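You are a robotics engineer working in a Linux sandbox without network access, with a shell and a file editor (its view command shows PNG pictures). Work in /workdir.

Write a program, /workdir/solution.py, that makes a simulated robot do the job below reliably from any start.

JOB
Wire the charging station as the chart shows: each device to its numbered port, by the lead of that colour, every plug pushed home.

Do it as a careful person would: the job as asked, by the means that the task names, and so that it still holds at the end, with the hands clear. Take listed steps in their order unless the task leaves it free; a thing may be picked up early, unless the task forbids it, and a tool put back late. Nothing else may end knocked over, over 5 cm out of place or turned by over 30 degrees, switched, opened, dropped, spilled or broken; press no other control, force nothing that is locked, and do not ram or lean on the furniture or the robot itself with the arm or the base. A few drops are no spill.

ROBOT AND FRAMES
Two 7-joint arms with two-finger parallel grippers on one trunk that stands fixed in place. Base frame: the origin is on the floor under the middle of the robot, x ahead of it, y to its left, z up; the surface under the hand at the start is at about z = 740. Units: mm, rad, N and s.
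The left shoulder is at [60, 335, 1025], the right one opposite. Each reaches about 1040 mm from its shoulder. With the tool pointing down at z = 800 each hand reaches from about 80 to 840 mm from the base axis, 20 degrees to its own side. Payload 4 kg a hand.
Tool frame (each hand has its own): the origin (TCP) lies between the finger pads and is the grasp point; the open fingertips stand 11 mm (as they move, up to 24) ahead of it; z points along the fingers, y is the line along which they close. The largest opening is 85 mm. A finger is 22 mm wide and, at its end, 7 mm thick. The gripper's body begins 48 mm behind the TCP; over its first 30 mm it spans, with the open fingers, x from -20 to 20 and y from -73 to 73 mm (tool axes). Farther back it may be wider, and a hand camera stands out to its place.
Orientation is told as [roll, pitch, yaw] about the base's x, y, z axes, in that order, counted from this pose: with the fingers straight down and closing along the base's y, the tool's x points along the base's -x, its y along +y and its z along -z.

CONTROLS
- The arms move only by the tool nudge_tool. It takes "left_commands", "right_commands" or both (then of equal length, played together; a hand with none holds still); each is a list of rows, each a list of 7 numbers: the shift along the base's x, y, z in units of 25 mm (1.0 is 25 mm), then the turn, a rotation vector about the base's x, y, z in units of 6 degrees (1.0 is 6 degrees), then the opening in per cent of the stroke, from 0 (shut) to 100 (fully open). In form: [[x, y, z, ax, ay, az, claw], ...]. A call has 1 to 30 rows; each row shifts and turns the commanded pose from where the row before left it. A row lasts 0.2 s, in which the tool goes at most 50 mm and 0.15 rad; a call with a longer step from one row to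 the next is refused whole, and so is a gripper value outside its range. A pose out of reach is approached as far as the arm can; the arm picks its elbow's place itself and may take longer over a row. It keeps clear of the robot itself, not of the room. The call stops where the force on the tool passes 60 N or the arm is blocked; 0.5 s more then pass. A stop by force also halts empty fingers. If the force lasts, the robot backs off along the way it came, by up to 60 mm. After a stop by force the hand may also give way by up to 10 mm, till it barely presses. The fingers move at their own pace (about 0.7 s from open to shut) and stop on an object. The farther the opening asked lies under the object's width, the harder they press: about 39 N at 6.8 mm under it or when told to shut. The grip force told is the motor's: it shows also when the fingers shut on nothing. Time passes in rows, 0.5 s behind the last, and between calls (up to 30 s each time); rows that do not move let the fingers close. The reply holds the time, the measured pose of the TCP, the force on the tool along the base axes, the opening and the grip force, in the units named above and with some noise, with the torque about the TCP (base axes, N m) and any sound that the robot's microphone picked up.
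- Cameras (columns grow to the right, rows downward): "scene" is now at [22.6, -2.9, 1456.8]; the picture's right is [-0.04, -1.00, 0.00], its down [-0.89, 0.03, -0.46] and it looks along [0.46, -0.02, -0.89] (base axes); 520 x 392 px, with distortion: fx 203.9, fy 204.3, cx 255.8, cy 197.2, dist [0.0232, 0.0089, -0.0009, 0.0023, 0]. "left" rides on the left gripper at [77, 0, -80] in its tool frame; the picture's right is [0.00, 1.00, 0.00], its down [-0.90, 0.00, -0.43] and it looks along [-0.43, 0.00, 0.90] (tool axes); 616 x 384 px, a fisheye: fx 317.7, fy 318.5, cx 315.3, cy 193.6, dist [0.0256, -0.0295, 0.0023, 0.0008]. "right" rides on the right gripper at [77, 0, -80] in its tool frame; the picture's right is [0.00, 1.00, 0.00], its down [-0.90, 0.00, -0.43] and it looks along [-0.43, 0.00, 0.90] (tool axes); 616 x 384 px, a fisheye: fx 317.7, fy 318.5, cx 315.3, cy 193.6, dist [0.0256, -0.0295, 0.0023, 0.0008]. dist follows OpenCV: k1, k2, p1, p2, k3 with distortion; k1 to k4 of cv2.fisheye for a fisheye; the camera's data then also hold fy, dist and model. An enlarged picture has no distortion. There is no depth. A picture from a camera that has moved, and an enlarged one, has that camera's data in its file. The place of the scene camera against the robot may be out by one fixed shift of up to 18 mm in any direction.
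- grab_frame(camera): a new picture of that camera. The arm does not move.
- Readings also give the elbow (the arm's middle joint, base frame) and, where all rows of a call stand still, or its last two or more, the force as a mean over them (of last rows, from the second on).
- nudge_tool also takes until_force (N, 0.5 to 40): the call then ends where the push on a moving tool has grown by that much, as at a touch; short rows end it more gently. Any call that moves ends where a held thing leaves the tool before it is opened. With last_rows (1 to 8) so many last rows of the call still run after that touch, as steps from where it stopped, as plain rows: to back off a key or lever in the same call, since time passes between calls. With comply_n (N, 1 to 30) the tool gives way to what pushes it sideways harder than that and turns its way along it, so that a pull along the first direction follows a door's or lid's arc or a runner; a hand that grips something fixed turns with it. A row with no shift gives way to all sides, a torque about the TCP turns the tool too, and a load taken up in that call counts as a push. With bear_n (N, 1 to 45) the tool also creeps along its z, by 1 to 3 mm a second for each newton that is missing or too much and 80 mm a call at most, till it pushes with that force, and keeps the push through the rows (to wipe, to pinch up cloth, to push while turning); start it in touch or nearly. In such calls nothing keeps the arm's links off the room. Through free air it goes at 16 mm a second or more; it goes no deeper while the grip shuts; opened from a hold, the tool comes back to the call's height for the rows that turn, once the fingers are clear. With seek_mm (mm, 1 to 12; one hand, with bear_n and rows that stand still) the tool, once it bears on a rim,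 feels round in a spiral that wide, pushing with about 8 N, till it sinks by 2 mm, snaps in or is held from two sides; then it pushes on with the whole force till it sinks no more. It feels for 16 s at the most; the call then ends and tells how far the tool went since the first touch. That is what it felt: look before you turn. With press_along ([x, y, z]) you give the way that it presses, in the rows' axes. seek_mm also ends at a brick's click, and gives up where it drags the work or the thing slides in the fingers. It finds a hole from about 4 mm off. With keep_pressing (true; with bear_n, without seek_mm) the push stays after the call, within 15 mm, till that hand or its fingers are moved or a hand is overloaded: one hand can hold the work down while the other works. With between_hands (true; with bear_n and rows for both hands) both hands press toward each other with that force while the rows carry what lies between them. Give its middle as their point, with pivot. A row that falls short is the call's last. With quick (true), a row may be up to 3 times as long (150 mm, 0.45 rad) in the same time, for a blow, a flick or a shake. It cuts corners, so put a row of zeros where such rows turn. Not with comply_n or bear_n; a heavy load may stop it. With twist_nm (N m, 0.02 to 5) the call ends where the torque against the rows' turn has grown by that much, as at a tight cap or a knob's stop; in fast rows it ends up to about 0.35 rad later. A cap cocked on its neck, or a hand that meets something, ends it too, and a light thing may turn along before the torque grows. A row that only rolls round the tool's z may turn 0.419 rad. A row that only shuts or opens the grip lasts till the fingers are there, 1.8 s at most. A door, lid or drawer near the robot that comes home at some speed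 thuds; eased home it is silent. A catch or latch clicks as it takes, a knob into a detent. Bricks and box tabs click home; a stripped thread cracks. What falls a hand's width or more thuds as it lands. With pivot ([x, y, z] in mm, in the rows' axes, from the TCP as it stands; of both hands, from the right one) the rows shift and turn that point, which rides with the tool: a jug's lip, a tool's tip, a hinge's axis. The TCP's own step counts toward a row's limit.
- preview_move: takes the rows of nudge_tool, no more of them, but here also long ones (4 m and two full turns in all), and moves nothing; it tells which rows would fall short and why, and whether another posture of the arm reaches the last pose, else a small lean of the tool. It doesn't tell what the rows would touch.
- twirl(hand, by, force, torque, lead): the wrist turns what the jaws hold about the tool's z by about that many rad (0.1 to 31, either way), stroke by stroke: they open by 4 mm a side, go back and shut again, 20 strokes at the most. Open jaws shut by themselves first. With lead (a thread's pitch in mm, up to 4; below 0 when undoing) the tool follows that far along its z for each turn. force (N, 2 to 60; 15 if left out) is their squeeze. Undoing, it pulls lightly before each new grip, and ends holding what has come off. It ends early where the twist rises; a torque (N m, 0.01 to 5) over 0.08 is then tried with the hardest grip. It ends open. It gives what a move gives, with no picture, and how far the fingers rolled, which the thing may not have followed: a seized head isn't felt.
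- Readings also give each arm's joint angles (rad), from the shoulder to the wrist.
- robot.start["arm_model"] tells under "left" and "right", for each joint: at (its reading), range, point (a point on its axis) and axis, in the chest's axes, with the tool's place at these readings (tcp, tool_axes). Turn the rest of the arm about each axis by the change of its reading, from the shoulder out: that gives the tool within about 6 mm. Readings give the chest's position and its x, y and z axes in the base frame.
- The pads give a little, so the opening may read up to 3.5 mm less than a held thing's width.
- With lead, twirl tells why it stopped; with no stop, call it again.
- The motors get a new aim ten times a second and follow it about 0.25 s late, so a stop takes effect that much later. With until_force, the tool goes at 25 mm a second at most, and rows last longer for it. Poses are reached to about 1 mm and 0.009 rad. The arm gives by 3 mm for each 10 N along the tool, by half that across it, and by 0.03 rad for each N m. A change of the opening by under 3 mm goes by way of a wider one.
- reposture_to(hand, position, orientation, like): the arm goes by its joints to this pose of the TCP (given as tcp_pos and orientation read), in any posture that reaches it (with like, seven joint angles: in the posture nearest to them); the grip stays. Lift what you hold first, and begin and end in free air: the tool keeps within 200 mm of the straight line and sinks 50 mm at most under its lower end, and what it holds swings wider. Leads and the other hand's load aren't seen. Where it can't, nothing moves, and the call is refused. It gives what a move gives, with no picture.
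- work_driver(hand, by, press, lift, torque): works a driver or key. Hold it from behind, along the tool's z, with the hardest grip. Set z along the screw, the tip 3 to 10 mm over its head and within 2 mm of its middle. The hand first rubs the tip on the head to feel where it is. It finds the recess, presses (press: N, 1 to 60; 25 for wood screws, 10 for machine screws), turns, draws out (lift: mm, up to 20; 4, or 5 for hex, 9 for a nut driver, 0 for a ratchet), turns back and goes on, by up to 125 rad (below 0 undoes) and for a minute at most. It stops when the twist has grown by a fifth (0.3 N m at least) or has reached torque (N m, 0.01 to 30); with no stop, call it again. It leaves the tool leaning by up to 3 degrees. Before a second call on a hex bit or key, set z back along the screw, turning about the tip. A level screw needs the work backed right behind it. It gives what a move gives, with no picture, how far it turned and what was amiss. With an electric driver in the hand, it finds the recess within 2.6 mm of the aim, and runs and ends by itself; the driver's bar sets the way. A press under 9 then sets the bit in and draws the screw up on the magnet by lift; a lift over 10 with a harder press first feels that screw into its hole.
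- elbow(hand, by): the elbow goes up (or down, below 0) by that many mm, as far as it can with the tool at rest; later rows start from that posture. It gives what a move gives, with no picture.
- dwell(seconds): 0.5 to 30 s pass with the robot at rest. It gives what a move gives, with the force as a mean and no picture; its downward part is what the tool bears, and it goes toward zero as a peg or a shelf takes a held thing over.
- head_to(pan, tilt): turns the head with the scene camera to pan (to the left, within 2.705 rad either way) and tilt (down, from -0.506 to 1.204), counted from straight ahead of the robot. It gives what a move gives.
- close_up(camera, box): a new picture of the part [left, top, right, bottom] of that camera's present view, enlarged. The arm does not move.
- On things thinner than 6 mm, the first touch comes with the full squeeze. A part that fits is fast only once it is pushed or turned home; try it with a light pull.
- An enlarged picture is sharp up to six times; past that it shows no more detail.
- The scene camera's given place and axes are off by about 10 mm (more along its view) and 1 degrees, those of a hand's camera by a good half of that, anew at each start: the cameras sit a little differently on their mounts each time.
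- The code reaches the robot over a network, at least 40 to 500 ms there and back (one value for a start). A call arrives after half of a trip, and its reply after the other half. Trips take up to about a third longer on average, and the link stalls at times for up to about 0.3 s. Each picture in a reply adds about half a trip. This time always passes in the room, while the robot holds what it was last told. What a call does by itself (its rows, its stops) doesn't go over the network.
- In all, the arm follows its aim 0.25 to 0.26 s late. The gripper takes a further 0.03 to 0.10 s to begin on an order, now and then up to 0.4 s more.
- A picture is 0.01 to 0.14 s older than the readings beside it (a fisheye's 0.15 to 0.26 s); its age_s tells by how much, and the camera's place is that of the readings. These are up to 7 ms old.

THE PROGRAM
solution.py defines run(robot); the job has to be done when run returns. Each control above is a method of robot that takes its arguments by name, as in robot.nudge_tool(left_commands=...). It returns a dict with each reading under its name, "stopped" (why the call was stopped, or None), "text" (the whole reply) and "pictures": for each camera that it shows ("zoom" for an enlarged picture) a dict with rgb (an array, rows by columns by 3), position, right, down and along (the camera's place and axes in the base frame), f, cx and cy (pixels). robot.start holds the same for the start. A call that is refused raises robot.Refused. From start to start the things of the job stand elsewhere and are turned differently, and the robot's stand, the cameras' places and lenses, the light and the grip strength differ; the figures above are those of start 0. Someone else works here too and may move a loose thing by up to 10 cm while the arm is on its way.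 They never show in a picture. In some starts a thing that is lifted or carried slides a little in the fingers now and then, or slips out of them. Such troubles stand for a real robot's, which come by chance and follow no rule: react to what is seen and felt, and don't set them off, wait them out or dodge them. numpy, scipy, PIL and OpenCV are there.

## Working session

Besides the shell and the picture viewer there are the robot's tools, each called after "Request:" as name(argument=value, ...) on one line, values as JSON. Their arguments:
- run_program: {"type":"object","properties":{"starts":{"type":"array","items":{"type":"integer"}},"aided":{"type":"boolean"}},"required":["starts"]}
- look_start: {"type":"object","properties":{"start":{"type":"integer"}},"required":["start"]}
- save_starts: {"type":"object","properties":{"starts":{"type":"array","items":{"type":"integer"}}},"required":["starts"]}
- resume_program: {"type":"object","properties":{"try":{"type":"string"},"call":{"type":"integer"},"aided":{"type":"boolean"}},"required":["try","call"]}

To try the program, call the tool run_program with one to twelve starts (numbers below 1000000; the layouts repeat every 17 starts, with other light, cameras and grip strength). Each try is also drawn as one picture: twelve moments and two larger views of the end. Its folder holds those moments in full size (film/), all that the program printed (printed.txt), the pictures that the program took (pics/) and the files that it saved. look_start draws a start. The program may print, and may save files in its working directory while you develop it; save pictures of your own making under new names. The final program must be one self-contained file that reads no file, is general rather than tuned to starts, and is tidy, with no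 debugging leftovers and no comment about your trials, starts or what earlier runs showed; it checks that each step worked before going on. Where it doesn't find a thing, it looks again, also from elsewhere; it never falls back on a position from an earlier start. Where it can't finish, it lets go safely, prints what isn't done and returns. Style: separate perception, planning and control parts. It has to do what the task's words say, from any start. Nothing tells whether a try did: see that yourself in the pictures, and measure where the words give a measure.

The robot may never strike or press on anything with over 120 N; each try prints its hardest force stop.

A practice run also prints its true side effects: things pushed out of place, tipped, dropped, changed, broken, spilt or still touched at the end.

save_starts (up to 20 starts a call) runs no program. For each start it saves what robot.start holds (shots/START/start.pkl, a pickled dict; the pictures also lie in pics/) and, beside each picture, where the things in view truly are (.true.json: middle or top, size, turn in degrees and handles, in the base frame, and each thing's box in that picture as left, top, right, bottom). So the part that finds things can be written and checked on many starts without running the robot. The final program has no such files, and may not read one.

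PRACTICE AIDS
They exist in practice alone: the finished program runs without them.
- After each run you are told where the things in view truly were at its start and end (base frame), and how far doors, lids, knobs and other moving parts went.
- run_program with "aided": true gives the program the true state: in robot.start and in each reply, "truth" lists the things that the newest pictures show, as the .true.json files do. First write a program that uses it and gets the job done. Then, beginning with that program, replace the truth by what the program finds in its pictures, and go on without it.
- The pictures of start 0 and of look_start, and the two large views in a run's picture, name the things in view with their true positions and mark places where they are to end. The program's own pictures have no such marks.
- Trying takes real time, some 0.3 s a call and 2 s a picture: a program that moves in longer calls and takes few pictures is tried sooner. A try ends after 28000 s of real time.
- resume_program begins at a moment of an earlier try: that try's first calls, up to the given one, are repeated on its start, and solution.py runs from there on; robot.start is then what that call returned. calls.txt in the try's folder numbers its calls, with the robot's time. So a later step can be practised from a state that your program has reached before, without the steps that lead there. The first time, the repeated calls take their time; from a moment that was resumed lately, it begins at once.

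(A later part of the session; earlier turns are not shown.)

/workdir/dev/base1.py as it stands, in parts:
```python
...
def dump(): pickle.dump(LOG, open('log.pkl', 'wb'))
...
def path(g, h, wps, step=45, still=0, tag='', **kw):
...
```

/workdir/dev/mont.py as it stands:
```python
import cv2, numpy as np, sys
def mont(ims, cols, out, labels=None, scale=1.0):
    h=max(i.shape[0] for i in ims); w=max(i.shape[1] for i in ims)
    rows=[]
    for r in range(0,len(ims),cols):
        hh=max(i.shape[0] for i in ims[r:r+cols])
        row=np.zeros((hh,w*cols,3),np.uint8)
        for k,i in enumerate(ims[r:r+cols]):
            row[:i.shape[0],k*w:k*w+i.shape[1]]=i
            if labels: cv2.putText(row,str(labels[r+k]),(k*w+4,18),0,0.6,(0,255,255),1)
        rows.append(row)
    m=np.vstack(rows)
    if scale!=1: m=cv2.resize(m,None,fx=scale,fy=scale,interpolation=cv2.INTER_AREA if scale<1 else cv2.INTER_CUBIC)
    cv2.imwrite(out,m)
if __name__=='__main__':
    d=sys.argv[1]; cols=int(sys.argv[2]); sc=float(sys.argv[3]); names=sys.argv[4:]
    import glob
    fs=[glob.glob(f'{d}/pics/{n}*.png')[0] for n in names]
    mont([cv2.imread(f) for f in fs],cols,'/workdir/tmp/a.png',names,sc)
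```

```bash
cd /workdir; python3 - <<'EOF'
import pickle,sys,cv2
sys.path.insert(0,'/workdir/dev')
from mont import mont
ims=[];lab=[]
L=pickle.load(open('runs/009_start3/log.pkl','rb'))
for e in L[:13]+[L[13],L[14],L[16]]:
    ims.append(e['pic']['rgb'][:,:,::-1]); lab.append(e['tag']+str(e['pic']['rgb'].shape[:2]))
mont(ims,4,'/workdir/tmp/a.png',lab,0.68)
print([(e['tag'],round(e['pic']['f'])) for e in L])
EOF
```

```text
[('wide', 205), ('search', 423), ('chart', 796), ('half', 723), ('half', 728), ('cal', 578), ('calraw', 318), ('cal', 571), ('cal', 580), ('cal', 580), ('cal', 527), ('dev', 571), ('dev', 582), ('nadir yellow', 746), ('held yellow', 1188), ('held yellow', 1188), ('nadir red', 746), ('held red', 1188), ('held red', 1188), ('cal', 577), ('calraw', 318), ('cal', 573), ('cal', 579), ('cal', 577), ('cal', 529), ('dev', 572), ('dev', 584), ('nadir green', 747), ('held green', 1188), ('held green', 1188), ('nadir blue', 748), ('held blue', 1188), ('held blue', 1188)]
```

View /workdir/tmp/a.png

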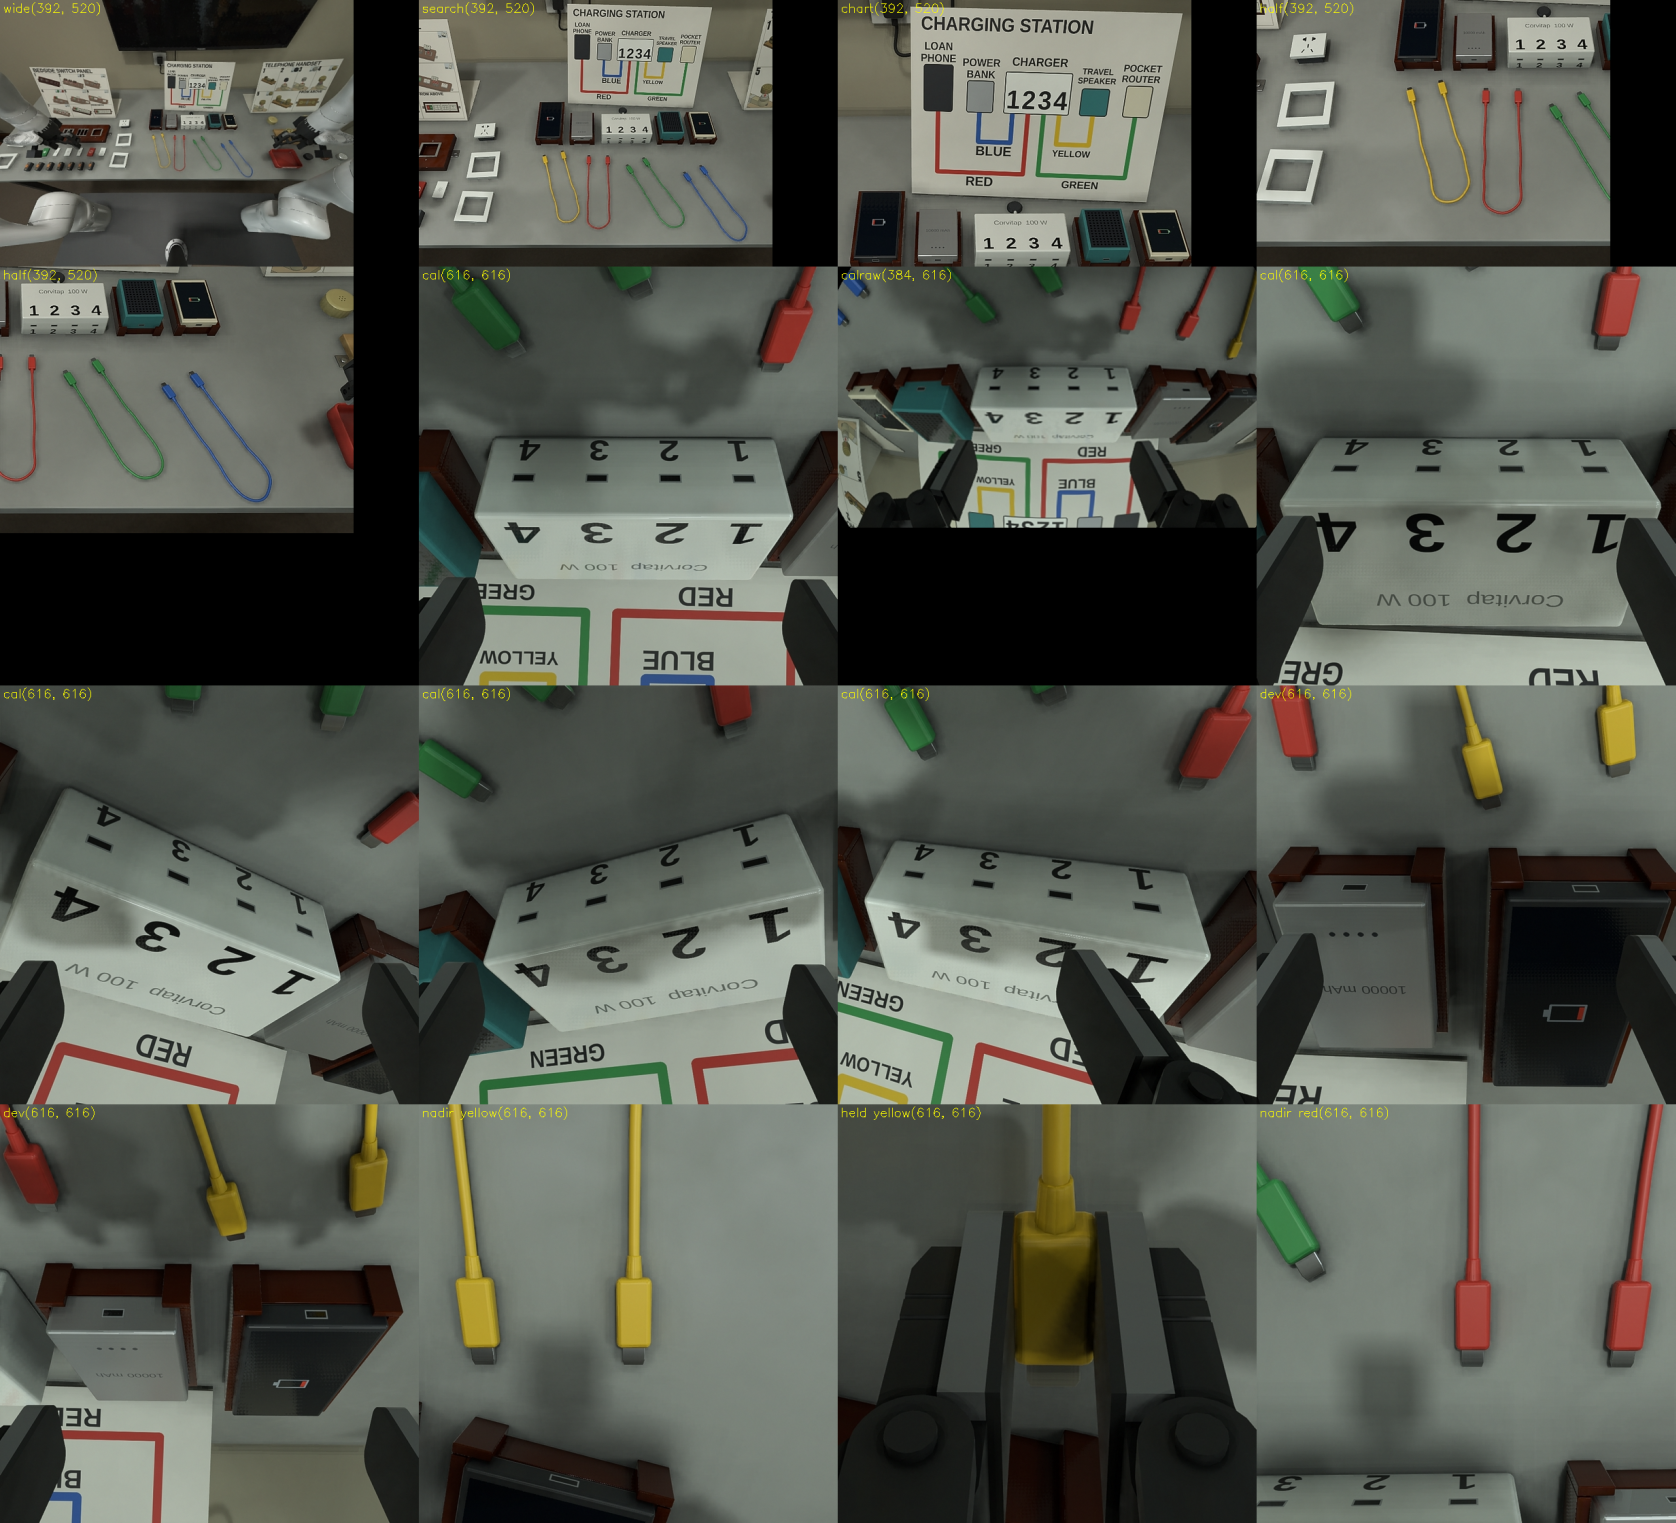

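```bash
cd /workdir; cat > dev/p0_head.py <<'EOF'
"""Wires the charging station as its chart shows.

Perception turns pictures into ports, plugs and cables; planning picks the next
move so that no lead is laid over a loose plug; control carries the moves out
and checks each one by sight, sound and feel.  Units: mm, rad, N.
"""
from dataclasses import dataclass, field
from itertools import combinations

import cv2
import numpy as np
from scipy import ndimage
from scipy.optimize import least_squares, linear_sum_assignment
from scipy.spatial.transform import Rotation

# ----------------------------------------------------------------------------
# The robot and the shapes of the things
# ----------------------------------------------------------------------------

HANDS = ("left", "right")
SIDE = {"left": 1.0, "right": -1.0}
SHOULDER = {"left": np.array([60.0, 335.0]), "right": np.array([60.0, -335.0])}
TOOL_DOWN = np.diag([-1.0, 1.0, -1.0])
CAMERA_IN_TOOL = np.array([77.0, 0.0, -80.0])
CAMERA_AXES_IN_TOOL = np.array([[0.0, -0.9026, -0.4305], [1.0, 0.0, 0.0], [0.0, -0.4305, 0.9026]])
FINGER_REACH = 24.0
FINGER_WIDTH = 22.0
FINGER_THICKNESS = 7.0
STROKE = 85.0
UP = np.array([0.0, 0.0, 1.0])

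TABLE_Z = 740.0
COLOURS = ("red", "yellow", "green", "blue")
BODY_LENGTH, BODY_WIDTH, BODY_HEIGHT = 24.0, 12.0, 8.0
NOSE_LENGTH = 6.5
CABLE_WIDTH = 4.0
LEAD_LENGTH = 400.0
PORT_SIZE = (9.0, 3.4)
PORT_RISE = 28.0
CHARGER_PORTS = 4
CHARGER_PITCH = 36.0
CHARGER_SIZE = (75.0, 150.0, 50.0)


def heading(yaw):
    return np.array([np.cos(yaw), np.sin(yaw), 0.0])


def across(yaw):
    return np.array([-np.sin(yaw), np.cos(yaw), 0.0])


def wrap(angle):
    return (angle + np.pi) % (2 * np.pi) - np.pi


def unit(vector):
    return vector / max(np.linalg.norm(vector), 1e-9)


def tool_axes(roll, pitch, yaw):
    return Rotation.from_euler("xyz", [roll, pitch, yaw]).as_matrix() @ TOOL_DOWN


EOF
cat > dev/p1_camera.py <<'EOF'
# ----------------------------------------------------------------------------
# Perception: cameras and flat maps
# ----------------------------------------------------------------------------

class View:
    """A picture and its camera.  `mount` corrects the camera's given pose: a
    rotation vector and a shift, both in the camera's own axes."""

    def __init__(self, picture, mount=np.zeros(6)):
        self.picture = picture
        self.rgb = picture.get("rgb")
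        given = np.column_stack([picture["right"], picture["down"], picture["along"]])
        self.axes = given @ Rotation.from_rotvec(mount[:3]).as_matrix()
        self.origin = np.asarray(picture["position"], float) + given @ mount[3:]
        self.focal = np.array([picture["f"], picture.get("fy", picture["f"])])
        self.centre = np.array([picture["cx"], picture["cy"]])

    def remounted(self, mount):
        return View(self.picture, mount)

    def project(self, points):
        local = (np.asarray(points, float) - self.origin) @ self.axes
        flat = local[..., :2] / np.maximum(local[..., 2:], 1e-3)
        radius = np.maximum(np.linalg.norm(flat, axis=-1, keepdims=True), 1e-9)
        k = self.picture.get("dist")
        if self.picture.get("model") == "fisheye":
            angle = np.arctan(radius)
            flat = flat / radius * angle * np.polyval([k[3], k[2], k[1], k[0], 1], angle ** 2)
        elif k is not None:
            flat = flat * (1 + k[0] * radius ** 2 + k[1] * radius ** 4)
        return flat * self.focal + self.centre

    def hit(self, pixels, point, normal):
        """Where the rays through pixels of an enlarged picture meet a plane."""
        flat = (np.asarray(pixels, float) - self.centre) / self.focal
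        rays = np.concatenate([flat, np.ones_like(flat[..., :1])], axis=-1) @ self.axes.T
        depth = (np.asarray(point) - self.origin) @ normal / (rays @ normal)
        return self.origin + rays * np.asarray(depth)[..., None]

    def sample(self, points):
        """The colours at a 2-d array of points, and which of them are in the picture."""
        pixels = self.project(points).astype(np.float32)
        height, width = self.rgb.shape[:2]
        inside = np.all((pixels >= 0) & (pixels <= [width - 1, height - 1]), axis=-1)
        colours = cv2.remap(self.rgb.astype(np.float32), pixels[..., 0], pixels[..., 1],
                            cv2.INTER_LINEAR, borderMode=cv2.BORDER_REPLICATE)
        return colours, inside


class Grid:
    """A rectangular raster in a plane: rows run along `down`, columns along `right`."""

    def __init__(self, middle, down, right, size, per_mm):
        self.middle, self.down, self.right = np.asarray(middle, float), down, right
        self.per_mm = per_mm
        self.shape = tuple(2 * int(round(s * per_mm / 2)) + 1 for s in size)
        self.half = (np.array(self.shape) - 1) / 2

    def point(self, row, column):
        row = (np.asarray(row)[..., None] - self.half[0]) / self.per_mm
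        column = (np.asarray(column)[..., None] - self.half[1]) / self.per_mm
        return self.middle + row * self.down + column * self.right

    def points(self):
        return self.point(*np.indices(self.shape))

    def cell(self, points):
        offset = (np.asarray(points) - self.middle) * self.per_mm
        return offset @ self.down + self.half[0], offset @ self.right + self.half[1]

    def read(self, image, points, outside=0.0):
        return ndimage.map_coordinates(image, self.cell(points), output=float, order=1, cval=outside)


def plan_grid(middle, yaw, size, per_mm):
    """A level grid seen from above, its top edge towards `yaw`."""
    return Grid(middle, -heading(yaw), -across(yaw), size, per_mm)


def log_brightness(rgb):
    return np.log(rgb.mean(axis=-1) + 8.0).astype(np.float32)


def peaks(score, apart, floor, most):
    """The best local maxima as (row, column, score), to a fraction of a cell."""
    rows, columns = np.nonzero((score == ndimage.maximum_filter(score, apart)) & (score > floor))
    found = []
    for row, column in sorted(zip(rows, columns), key=lambda cell: -score[cell]):
        if 0 < row < score.shape[0] - 1 and 0 < column < score.shape[1] - 1 and len(found) < most:
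            found.append((row + vertex(*score[row - 1:row + 2, column]),
                          column + vertex(*score[row, column - 1:column + 2]), score[row, column]))
    return found


def vertex(before, at, after):
    return float(np.clip(0.5 * (before - after) / min(before - 2 * at + after, -1e-9), -0.5, 0.5))


EOF
cat > dev/lib.py <<'EOF'
import glob,pickle,json,sys,os
sys.path.insert(0,'/workdir/dev')
from mont import mont
for _f in sorted(glob.glob('/workdir/dev/p[0-9]*_*.py')):
    exec(compile(open(_f).read(),_f,'exec'))
np.set_printoptions(precision=2, suppress=True, linewidth=170)
def load(d):
    L=pickle.load(open(d+'/log.pkl','rb'))
    s=int(d.split('start')[-1])%17
    T={t['name']:t for t in json.load(open(f'/workdir/shots/{s}/pics/000_scene.true.json'))['things']}
    return L, T['power bank']['centre'][0]-50, T['power bank']['centre'][1]-135
def bgr(a,gain=1): return np.clip(a[...,::-1]*gain,0,255).astype(np.uint8)
RUNS=sorted(glob.glob('/workdir/runs/009_*'))
EOF
python3 - <<'EOF'
exec(open('/workdir/dev/lib.py').read())
ims=[]
for d in RUNS[:4]:
    L,xf,y0=load(d)
    for e in L:
        if e['tag']=='dev':
            s=1 if e['cam']=='left' else -1
            g=Grid([xf,y0+s*185,768],-UP,-across(0),(36,140),4)
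            c,ins=View(e['pic']).sample(g.points()); ims.append(bgr(c,1.5))
mont(ims,2,'/workdir/tmp/a.png')
EOF
```

```text
(no output)
```

View /workdir/tmp/a.png

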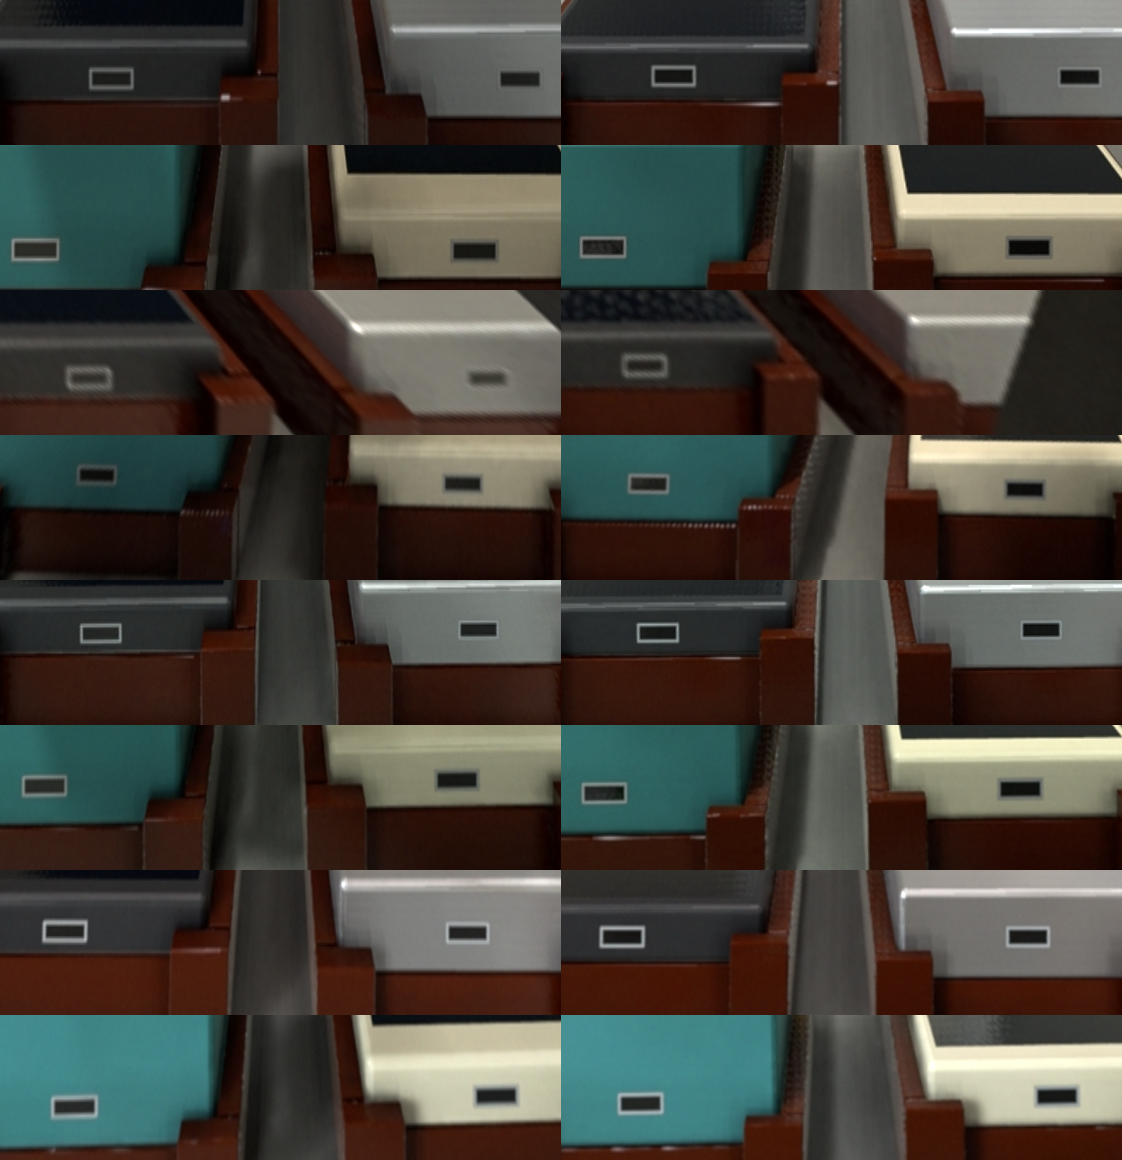

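```bash
cd /workdir; cat > dev/p2_ports.py <<'EOF'
# ----------------------------------------------------------------------------
# Perception: ports and the hand cameras' mounts
# ----------------------------------------------------------------------------

FACE_PER_MM = 5.0


def find_slots(view, middle, yaw, size, most):
    """Dark slots in a brighter frame on the upright face through `middle`, best
    first, as (point on the face, contrast)."""
    grid = Grid(middle, -UP, -across(yaw), size, FACE_PER_MM)
    colours, inside = view.sample(grid.points())
    light = log_brightness(colours)
    width, height = (s * FACE_PER_MM for s in PORT_SIZE)

    def mean(columns, rows):
        return cv2.blur(light, (int(columns) | 1, int(rows) | 1))

    def either_side(image, step, axis):
        return np.roll(image, int(step), axis), np.roll(image, -int(step), axis)

    third = mean(width / 4, height / 2)
    slot = np.max([third, *either_side(third, width / 4, 1)], axis=0)
    above = ndimage.maximum_filter(mean(width * 0.7, 3), (5, 1))
    beside = ndimage.maximum_filter(mean(3, height / 2), (1, 7))
    frame = np.min([*either_side(above, height / 2 + 3, 0), *either_side(beside, width / 2 + 3, 1)], axis=0)
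    usable = ndimage.minimum_filter(inside, (int(height) + 14, int(width) + 14), mode="constant")
    score = cv2.GaussianBlur(frame - slot, (0, 0), 1.5) * usable
    slope_down, slope_right = np.gradient(cv2.GaussianBlur(colours.mean(axis=-1), (0, 0), 1.0))

    found = []
    for row, column, contrast in peaks(score, (int(height * 2), int(width * 1.5)), 0.12, most):
        for _ in range(2):
            r, c, dr, dc = int(round(row)), int(round(column)), int(height / 4), int(width / 3)
            row = between_edges(slope_down[:, max(c - dc, 0):c + dc + 1].mean(axis=1), row, height, 5)
            column = between_edges(slope_right[max(r - dr, 0):r + dr + 1].mean(axis=0), column, width, 7)
        found.append((grid.point(row, column), float(contrast)))
    return found


def between_edges(slope, middle, width, slack):
    """The middle of a dark band, from the steepest fall and rise near its borders."""
    edges = []
    for sign in (-1, 1):
        first = int(np.clip(round(middle + sign * width / 2) - slack, 1, len(slope) - 2 * slack - 2))
        best = first + int(np.argmax(sign * slope[first:first + 2 * slack + 1]))
        edges.append(best + vertex(*(sign * slope[best - 1:best + 2])))
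    return float(np.mean(edges))


def find_charger_ports(view, middle, yaw, slack):
    """Pixels of the charger's evenly spaced ports, from left to right, or None."""
    size = (2 * slack + 12, CHARGER_PITCH * CHARGER_PORTS + 2 * slack)
    slots = sorted(find_slots(view, middle, yaw, size, 12), key=lambda slot: -slot[0] @ across(yaw))
    best, best_score = None, 0.0
    for group in combinations(slots, CHARGER_PORTS):
        points = np.array([slot[0] for slot in group])
        steps = np.diff(points, axis=0)
        step = steps.mean(axis=0)
        even = np.abs(steps - step).max() < 1.5
        level = abs(step[2]) < 4.0 and abs(np.linalg.norm(step) / CHARGER_PITCH - 1) < 0.2
        score = sum(slot[1] for slot in group)
        if even and level and score > best_score:
            best, best_score = points, score
    return None if best is None else view.project(best)


def port_row(middle, yaw, pitch):
    places = (CHARGER_PORTS - 1) / 2 - np.arange(CHARGER_PORTS)
    return middle + pitch * places[:, None] * across(yaw)


def fit_charger(sightings, middle, yaw):
    """Fits the row of ports and the camera's mount to (view, pixels) pairs.
    Returns the row's middle, its yaw, the mount and the worst miss in mm."""
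    def misses(x):
        ports = port_row(x[:3], x[3], x[4])
        errors = []
        for view, pixels in sightings:
            view = view.remounted(x[5:])
            mm_per_pixel = np.linalg.norm(x[:3] - view.origin) / view.focal[0]
            errors.append((view.project(ports) - pixels).ravel() * mm_per_pixel)
        return np.concatenate(errors)

    def cost(x):
        priors = [(x[3] - yaw) / 0.2, (x[4] - CHARGER_PITCH) / 0.1, *(x[5:8] / 0.02), *(x[8:] / 8.0)]
        return np.concatenate([misses(x) / 0.1, priors])

    start = np.concatenate([middle, [yaw, CHARGER_PITCH], np.zeros(6)])
    x = least_squares(cost, start, x_scale=[1, 1, 1, 0.01, 0.1, 0.01, 0.01, 0.01, 1, 1, 1]).x
    return x[:3], x[3], x[5:], float(np.abs(misses(x)).max())


def triangulate(views, points):
    """The point nearest to the rays from each view through its point, and the worst miss."""
    rejections = [np.eye(3) - np.outer(ray, ray) for ray in (unit(p - v.origin) for v, p in zip(views, points))]
    point = np.linalg.solve(sum(rejections), sum(m @ v.origin for m, v in zip(rejections, views)))
    return point, max(np.linalg.norm(m @ (point - v.origin)) for m, v in zip(rejections, views))


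EOF
cat > dev/t_cal.py <<'EOF'
exec(open('/workdir/dev/lib.py').read())
import time
M={}
for d in RUNS:
    L,xf,y0=load(d)
    for h in HANDS:
        s=SIDE[h]
        S=[]
        for e in L:
            if e['tag']=='cal' and e['cam']==h:
                v=View(e['pic']); px=find_charger_ports(v,np.array([xf,y0,768.]),0,25)
                if px is not None: S.append((v,px))
        if len(S)<3: print(d,h,'few',len(S)); continue
        mid,yaw,m,miss=fit_charger(S,np.array([xf,y0,768.]),0)
        M[d,h]=(m,mid)
        out=[]
        for dv in (135,235):
            vs=[View(e['pic'],m) for e in L if e['tag']=='dev' and e['cam']==h]
            f=[find_slots(v,mid+[0,s*dv,0],0,(24,50),2) for v in vs]
            if all(f):
                p,ms=triangulate(vs,[x[0][0] for x in f]); out.append(f"{p-[xf,y0+s*dv,768]} {ms:.2f} c{[[round(y[1],2) for y in x] for x in f]}")
        print(d[-7:],h[0],len(S),mid-[xf,y0,768],f'{np.degrees(yaw):.2f}',np.degrees(m[:3]),m[3:],f'{miss:.2f}',*out)
pickle.dump(M,open('/workdir/tmp/mounts.pkl','wb'))
EOF
python3 dev/t_cal.py
```

```text
start11 l 5 [-0.88 -0.09 -0.37] 0.27 [ 0.27  0.64 -0.28] [6.26 1.11 1.74] 0.26 [-0.74 -0.12 -0.04] 0.05 c[[0.94], [1.38]] [-0.84 -0.03 -0.4 ] 0.00 c[[0.94], [1.3]]
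start11 r 5 [ 0.3  -0.42  0.86] 0.10 [ 0.2  -0.25 -0.09] [-5.51  6.93  9.22] 0.27 [ 1.62 -0.15 -0.51] 0.00 c[[0.79], [0.86]] [ 1.64 -0.77 -0.45] 0.01 c[[1.08], [1.62]]
/workdir/runs/009_start14 left few 2
start14 r 5 [0.49 0.38 0.33] -0.19 [-0.66 -0.23 -0.61] [ 0.06 -6.5  -9.75] 0.16 [0.54 0.71 0.66] 0.11 c[[1.11], [0.91]] [0.31 0.25 0.39] 0.01 c[[1.04], [1.43]]
start16 l 5 [-0.93  0.6   0.2 ] -0.04 [ 0.63 -0.19  0.4 ] [ 3.94 -2.72 -6.4 ] 0.44 [-1.58  1.03  0.46] 0.27 c[[1.13], [1.43]] [-1.39  0.68  0.33] 0.16 c[[0.93], [1.32]]
start16 r 5 [-0.41 -1.59 -0.18] 0.28 [-0.22  0.22  0.31] [-9.13 -2.64  7.27] 0.23 [-0.59 -1.16 -0.28] 0.00 c[[0.79], [0.91]] [-0.5  -1.62  0.08] 0.04 c[[1.17], [1.47]]
_start2 l 5 [-0.35  1.63 -0.11] -0.29 [-1.32 -1.44  0.22] [ 2.59 -5.61  2.66] 0.48 [-1.15  1.51  0.58] 0.01 c[[1.27], [1.46]] [-0.86  1.35  0.85] 0.06 c[[1.19], [1.42]]
_start2 r 5 [-0.61  0.13 -0.36] -0.18 [-0.3  -0.03  1.03] [1.88 0.84 5.8 ] 0.18 [-0.69  0.04 -0.12] 0.01 c[[1.11], [1.24]] [-0.86 -0.02 -0.35] 0.06 c[[1.34], [1.56]]
start22 l 5 [0.6  0.23 1.59] -0.51 [0.54 0.98 0.49] [-0.98 -0.    1.5 ] 0.50 [1.01 0.52 0.53] 0.13 c[[1.15], [1.45]] [1.77 0.53 0.82] 0.26 c[[0.88], [1.33]]
start22 r 5 [-0.62  0.56 -0.32] -0.22 [-0.25 -0.64  0.1 ] [ 0.97 -7.27  0.66] 0.46 [-2.24 -0.65  1.37] 0.01 c[[0.88], [1.06]] [-2.03  0.85  1.  ] 0.02 c[[1.25], [1.47]]
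_start3 l 5 [-0.19  1.15 -0.73] 0.56 [-0.03 -0.03 -0.68] [-1.09 -0.34  6.01] 0.15 [-0.63  1.37 -0.13] 0.09 c[[1.22], [1.31]] [-1.03  0.86 -0.71] 0.04 c[[0.89], [1.19]]
_start3 r 5 [-0.95 -0.03  0.54] -0.12 [-0.42 -0.18 -0.08] [-0.71 -2.17 -2.58] 0.21 [-0.76 -0.32  0.63] 0.14 c[[1.15], [1.07]] [-0.92  0.08  0.57] 0.01 c[[1.24, 0.17], [1.53]]
_start4 l 5 [-1.18  0.89  0.6 ] 0.26 [-0.12 -0.07  0.23] [-0.91 -4.66 -3.23] 0.15 [-0.03  0.73 -0.32] 0.05 c[[1.4], [1.38]] [-0.3   1.02 -0.54] 0.01 c[[1.06], [1.38]]
_start4 r 5 [-0.7  -0.87 -0.7 ] 0.05 [-0.38 -0.22  0.33] [ 3.64  0.68 -2.71] 0.31 [-1.25 -0.73 -0.12] 0.01 c[[1.1], [1.25]] [-0.91 -0.75 -0.24] 0.11 c[[1.37], [1.6]]
_start6 l 5 [-1.42 -0.64  0.63] 0.26 [0.23 0.28 0.25] [ -5.6    1.91 -10.08] 0.20 [-0.81 -0.51  0.39] 0.02 c[[1.26], [1.4]] [-0.83 -0.54 -0.01] 0.01 c[[1.1], [1.41]]
_start6 r 5 [0.49 0.45 2.47] 0.41 [ 0.22 -0.12  0.11] [ 3.42 -1.79  6.66] 0.30 [1.48 0.58 0.89] 0.20 c[[1.06], [1.18]] [1.83 0.59 1.25] 0.04 c[[1.29], [1.44]]
```

```bash
cd /workdir && ls . dev runs && cat dev/p0_head.py dev/p1_camera.py dev/p2_ports.py
```

```text
.:
dev
pics
runs
shots
solution.py
start0
tmp

dev:
base0.py
base1.py
exp_collect.py
exp_naive.py
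lib.py
mont.py
ov.py
p0_head.py
p1_camera.py
p2_ports.py
t_cal.py

runs:
002_start1
003_start0
004_start0
005_start0
006_start0
007_start1
007_start13
007_start7
008_start1
008_start13
008_start7
009_start11
009_start14
009_start16
009_start2
009_start22
009_start3
009_start4
009_start6
"""Wires the charging station as its chart shows.

Perception turns pictures into ports, plugs and cables; planning picks the next
move so that no lead is laid over a loose plug; control carries the moves out
and checks each one by sight, sound and feel.  Units: mm, rad, N.
"""
from dataclasses import dataclass, field
from itertools import combinations

import cv2
import numpy as np
from scipy import ndimage
from scipy.optimize import least_squares, linear_sum_assignment
from scipy.spatial.transform import Rotation

# ----------------------------------------------------------------------------
# The robot and the shapes of the things
# ----------------------------------------------------------------------------

HANDS = ("left", "right")
SIDE = {"left": 1.0, "right": -1.0}
SHOULDER = {"left": np.array([60.0, 335.0]), "right": np.array([60.0, -335.0])}
TOOL_DOWN = np.diag([-1.0, 1.0, -1.0])
CAMERA_IN_TOOL = np.array([77.0, 0.0, -80.0])
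CAMERA_AXES_IN_TOOL = np.array([[0.0, -0.9026, -0.4305], [1.0, 0.0, 0.0], [0.0, -0.4305, 0.9026]])
FINGER_REACH = 24.0
FINGER_WIDTH = 22.0
FINGER_THICKNESS = 7.0
STROKE = 85.0
UP = np.array([0.0, 0.0, 1.0])

TABLE_Z = 740.0
COLOURS = ("red", "yellow", "green", "blue")
BODY_LENGTH, BODY_WIDTH, BODY_HEIGHT = 24.0, 12.0, 8.0
NOSE_LENGTH = 6.5
CABLE_WIDTH = 4.0
LEAD_LENGTH = 400.0
PORT_SIZE = (9.0, 3.4)
PORT_RISE = 28.0
CHARGER_PORTS = 4
CHARGER_PITCH = 36.0
CHARGER_SIZE = (75.0, 150.0, 50.0)


def heading(yaw):
    return np.array([np.cos(yaw), np.sin(yaw), 0.0])


def across(yaw):
    return np.array([-np.sin(yaw), np.cos(yaw), 0.0])


def wrap(angle):
    return (angle + np.pi) % (2 * np.pi) - np.pi


def unit(vector):
    return vector / max(np.linalg.norm(vector), 1e-9)


def tool_axes(roll, pitch, yaw):
    return Rotation.from_euler("xyz", [roll, pitch, yaw]).as_matrix() @ TOOL_DOWN


# ----------------------------------------------------------------------------
# Perception: cameras and flat maps
# ----------------------------------------------------------------------------

class View:
    """A picture and its camera.  `mount` corrects the camera's given pose: a
    rotation vector and a shift, both in the camera's own axes."""

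    def __init__(self, picture, mount=np.zeros(6)):
        self.picture = picture
        self.rgb = picture.get("rgb")
        given = np.column_stack([picture["right"], picture["down"], picture["along"]])
        self.axes = given @ Rotation.from_rotvec(mount[:3]).as_matrix()
        self.origin = np.asarray(picture["position"], float) + given @ mount[3:]
        self.focal = np.array([picture["f"], picture.get("fy", picture["f"])])
        self.centre = np.array([picture["cx"], picture["cy"]])

    def remounted(self, mount):
        return View(self.picture, mount)

    def project(self, points):
        local = (np.asarray(points, float) - self.origin) @ self.axes
        flat = local[..., :2] / np.maximum(local[..., 2:], 1e-3)
        radius = np.maximum(np.linalg.norm(flat, axis=-1, keepdims=True), 1e-9)
        k = self.picture.get("dist")
        if self.picture.get("model") == "fisheye":
            angle = np.arctan(radius)
            flat = flat / radius * angle * np.polyval([k[3], k[2], k[1], k[0], 1], angle ** 2)
        elif k is not None:
            flat = flat * (1 + k[0] * radius ** 2 + k[1] * radius ** 4)
        return flat * self.focal + self.centre

    def hit(self, pixels, point, normal):
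        """Where the rays through pixels of an enlarged picture meet a plane."""
        flat = (np.asarray(pixels, float) - self.centre) / self.focal
        rays = np.concatenate([flat, np.ones_like(flat[..., :1])], axis=-1) @ self.axes.T
        depth = (np.asarray(point) - self.origin) @ normal / (rays @ normal)
        return self.origin + rays * np.asarray(depth)[..., None]

    def sample(self, points):
        """The colours at a 2-d array of points, and which of them are in the picture."""
        pixels = self.project(points).astype(np.float32)
        height, width = self.rgb.shape[:2]
        inside = np.all((pixels >= 0) & (pixels <= [width - 1, height - 1]), axis=-1)
        colours = cv2.remap(self.rgb.astype(np.float32), pixels[..., 0], pixels[..., 1],
                            cv2.INTER_LINEAR, borderMode=cv2.BORDER_REPLICATE)
        return colours, inside


class Grid:
    """A rectangular raster in a plane: rows run along `down`, columns along `right`."""

    def __init__(self, middle, down, right, size, per_mm):
        self.middle, self.down, self.right = np.asarray(middle, float), down, right
        self.per_mm = per_mm
        self.shape = tuple(2 * int(round(s * per_mm / 2)) + 1 for s in size)
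        self.half = (np.array(self.shape) - 1) / 2

    def point(self, row, column):
        row = (np.asarray(row)[..., None] - self.half[0]) / self.per_mm
        column = (np.asarray(column)[..., None] - self.half[1]) / self.per_mm
        return self.middle + row * self.down + column * self.right

    def points(self):
        return self.point(*np.indices(self.shape))

    def cell(self, points):
        offset = (np.asarray(points) - self.middle) * self.per_mm
        return offset @ self.down + self.half[0], offset @ self.right + self.half[1]

    def read(self, image, points, outside=0.0):
        return ndimage.map_coordinates(image, self.cell(points), output=float, order=1, cval=outside)


def plan_grid(middle, yaw, size, per_mm):
    """A level grid seen from above, its top edge towards `yaw`."""
    return Grid(middle, -heading(yaw), -across(yaw), size, per_mm)


def log_brightness(rgb):
    return np.log(rgb.mean(axis=-1) + 8.0).astype(np.float32)


def peaks(score, apart, floor, most):
    """The best local maxima as (row, column, score), to a fraction of a cell."""
    rows, columns = np.nonzero((score == ndimage.maximum_filter(score, apart)) & (score > floor))
    found = []
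    for row, column in sorted(zip(rows, columns), key=lambda cell: -score[cell]):
        if 0 < row < score.shape[0] - 1 and 0 < column < score.shape[1] - 1 and len(found) < most:
            found.append((row + vertex(*score[row - 1:row + 2, column]),
                          column + vertex(*score[row, column - 1:column + 2]), score[row, column]))
    return found


def vertex(before, at, after):
    return float(np.clip(0.5 * (before - after) / min(before - 2 * at + after, -1e-9), -0.5, 0.5))


# ----------------------------------------------------------------------------
# Perception: ports and the hand cameras' mounts
# ----------------------------------------------------------------------------

FACE_PER_MM = 5.0


def find_slots(view, middle, yaw, size, most):
    """Dark slots in a brighter frame on the upright face through `middle`, best
    first, as (point on the face, contrast)."""
    grid = Grid(middle, -UP, -across(yaw), size, FACE_PER_MM)
    colours, inside = view.sample(grid.points())
    light = log_brightness(colours)
    width, height = (s * FACE_PER_MM for s in PORT_SIZE)

    def mean(columns, rows):
        return cv2.blur(light, (int(columns) | 1, int(rows) | 1))

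    def either_side(image, step, axis):
        return np.roll(image, int(step), axis), np.roll(image, -int(step), axis)

    third = mean(width / 4, height / 2)
    slot = np.max([third, *either_side(third, width / 4, 1)], axis=0)
    above = ndimage.maximum_filter(mean(width * 0.7, 3), (5, 1))
    beside = ndimage.maximum_filter(mean(3, height / 2), (1, 7))
    frame = np.min([*either_side(above, height / 2 + 3, 0), *either_side(beside, width / 2 + 3, 1)], axis=0)
    usable = ndimage.minimum_filter(inside, (int(height) + 14, int(width) + 14), mode="constant")
    score = cv2.GaussianBlur(frame - slot, (0, 0), 1.5) * usable
    slope_down, slope_right = np.gradient(cv2.GaussianBlur(colours.mean(axis=-1), (0, 0), 1.0))

    found = []
    for row, column, contrast in peaks(score, (int(height * 2), int(width * 1.5)), 0.12, most):
        for _ in range(2):
            r, c, dr, dc = int(round(row)), int(round(column)), int(height / 4), int(width / 3)
            row = between_edges(slope_down[:, max(c - dc, 0):c + dc + 1].mean(axis=1), row, height, 5)
            column = between_edges(slope_right[max(r - dr, 0):r + dr + 1].mean(axis=0), column, width, 7)
        found.append((grid.point(row, column), float(contrast)))
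    return found


def between_edges(slope, middle, width, slack):
    """The middle of a dark band, from the steepest fall and rise near its borders."""
    edges = []
    for sign in (-1, 1):
        first = int(np.clip(round(middle + sign * width / 2) - slack, 1, len(slope) - 2 * slack - 2))
        best = first + int(np.argmax(sign * slope[first:first + 2 * slack + 1]))
        edges.append(best + vertex(*(sign * slope[best - 1:best + 2])))
    return float(np.mean(edges))


def find_charger_ports(view, middle, yaw, slack):
    """Pixels of the charger's evenly spaced ports, from left to right, or None."""
    size = (2 * slack + 12, CHARGER_PITCH * CHARGER_PORTS + 2 * slack)
    slots = sorted(find_slots(view, middle, yaw, size, 12), key=lambda slot: -slot[0] @ across(yaw))
    best, best_score = None, 0.0
    for group in combinations(slots, CHARGER_PORTS):
        points = np.array([slot[0] for slot in group])
        steps = np.diff(points, axis=0)
        step = steps.mean(axis=0)
        even = np.abs(steps - step).max() < 1.5
        level = abs(step[2]) < 4.0 and abs(np.linalg.norm(step) / CHARGER_PITCH - 1) < 0.2
        score = sum(slot[1] for slot in group)
        if even and level and score > best_score:
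            best, best_score = points, score
    return None if best is None else view.project(best)


def port_row(middle, yaw, pitch):
    places = (CHARGER_PORTS - 1) / 2 - np.arange(CHARGER_PORTS)
    return middle + pitch * places[:, None] * across(yaw)


def fit_charger(sightings, middle, yaw):
    """Fits the row of ports and the camera's mount to (view, pixels) pairs.
    Returns the row's middle, its yaw, the mount and the worst miss in mm."""
    def misses(x):
        ports = port_row(x[:3], x[3], x[4])
        errors = []
        for view, pixels in sightings:
            view = view.remounted(x[5:])
            mm_per_pixel = np.linalg.norm(x[:3] - view.origin) / view.focal[0]
            errors.append((view.project(ports) - pixels).ravel() * mm_per_pixel)
        return np.concatenate(errors)

    def cost(x):
        priors = [(x[3] - yaw) / 0.2, (x[4] - CHARGER_PITCH) / 0.1, *(x[5:8] / 0.02), *(x[8:] / 8.0)]
        return np.concatenate([misses(x) / 0.1, priors])

    start = np.concatenate([middle, [yaw, CHARGER_PITCH], np.zeros(6)])
    x = least_squares(cost, start, x_scale=[1, 1, 1, 0.01, 0.1, 0.01, 0.01, 0.01, 1, 1, 1]).x
    return x[:3], x[3], x[5:], float(np.abs(misses(x)).max())


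def triangulate(views, points):
    """The point nearest to the rays from each view through its point, and the worst miss."""
    rejections = [np.eye(3) - np.outer(ray, ray) for ray in (unit(p - v.origin) for v, p in zip(views, points))]
    point = np.linalg.solve(sum(rejections), sum(m @ v.origin for m, v in zip(rejections, views)))
    return point, max(np.linalg.norm(m @ (point - v.origin)) for m, v in zip(rejections, views))
```

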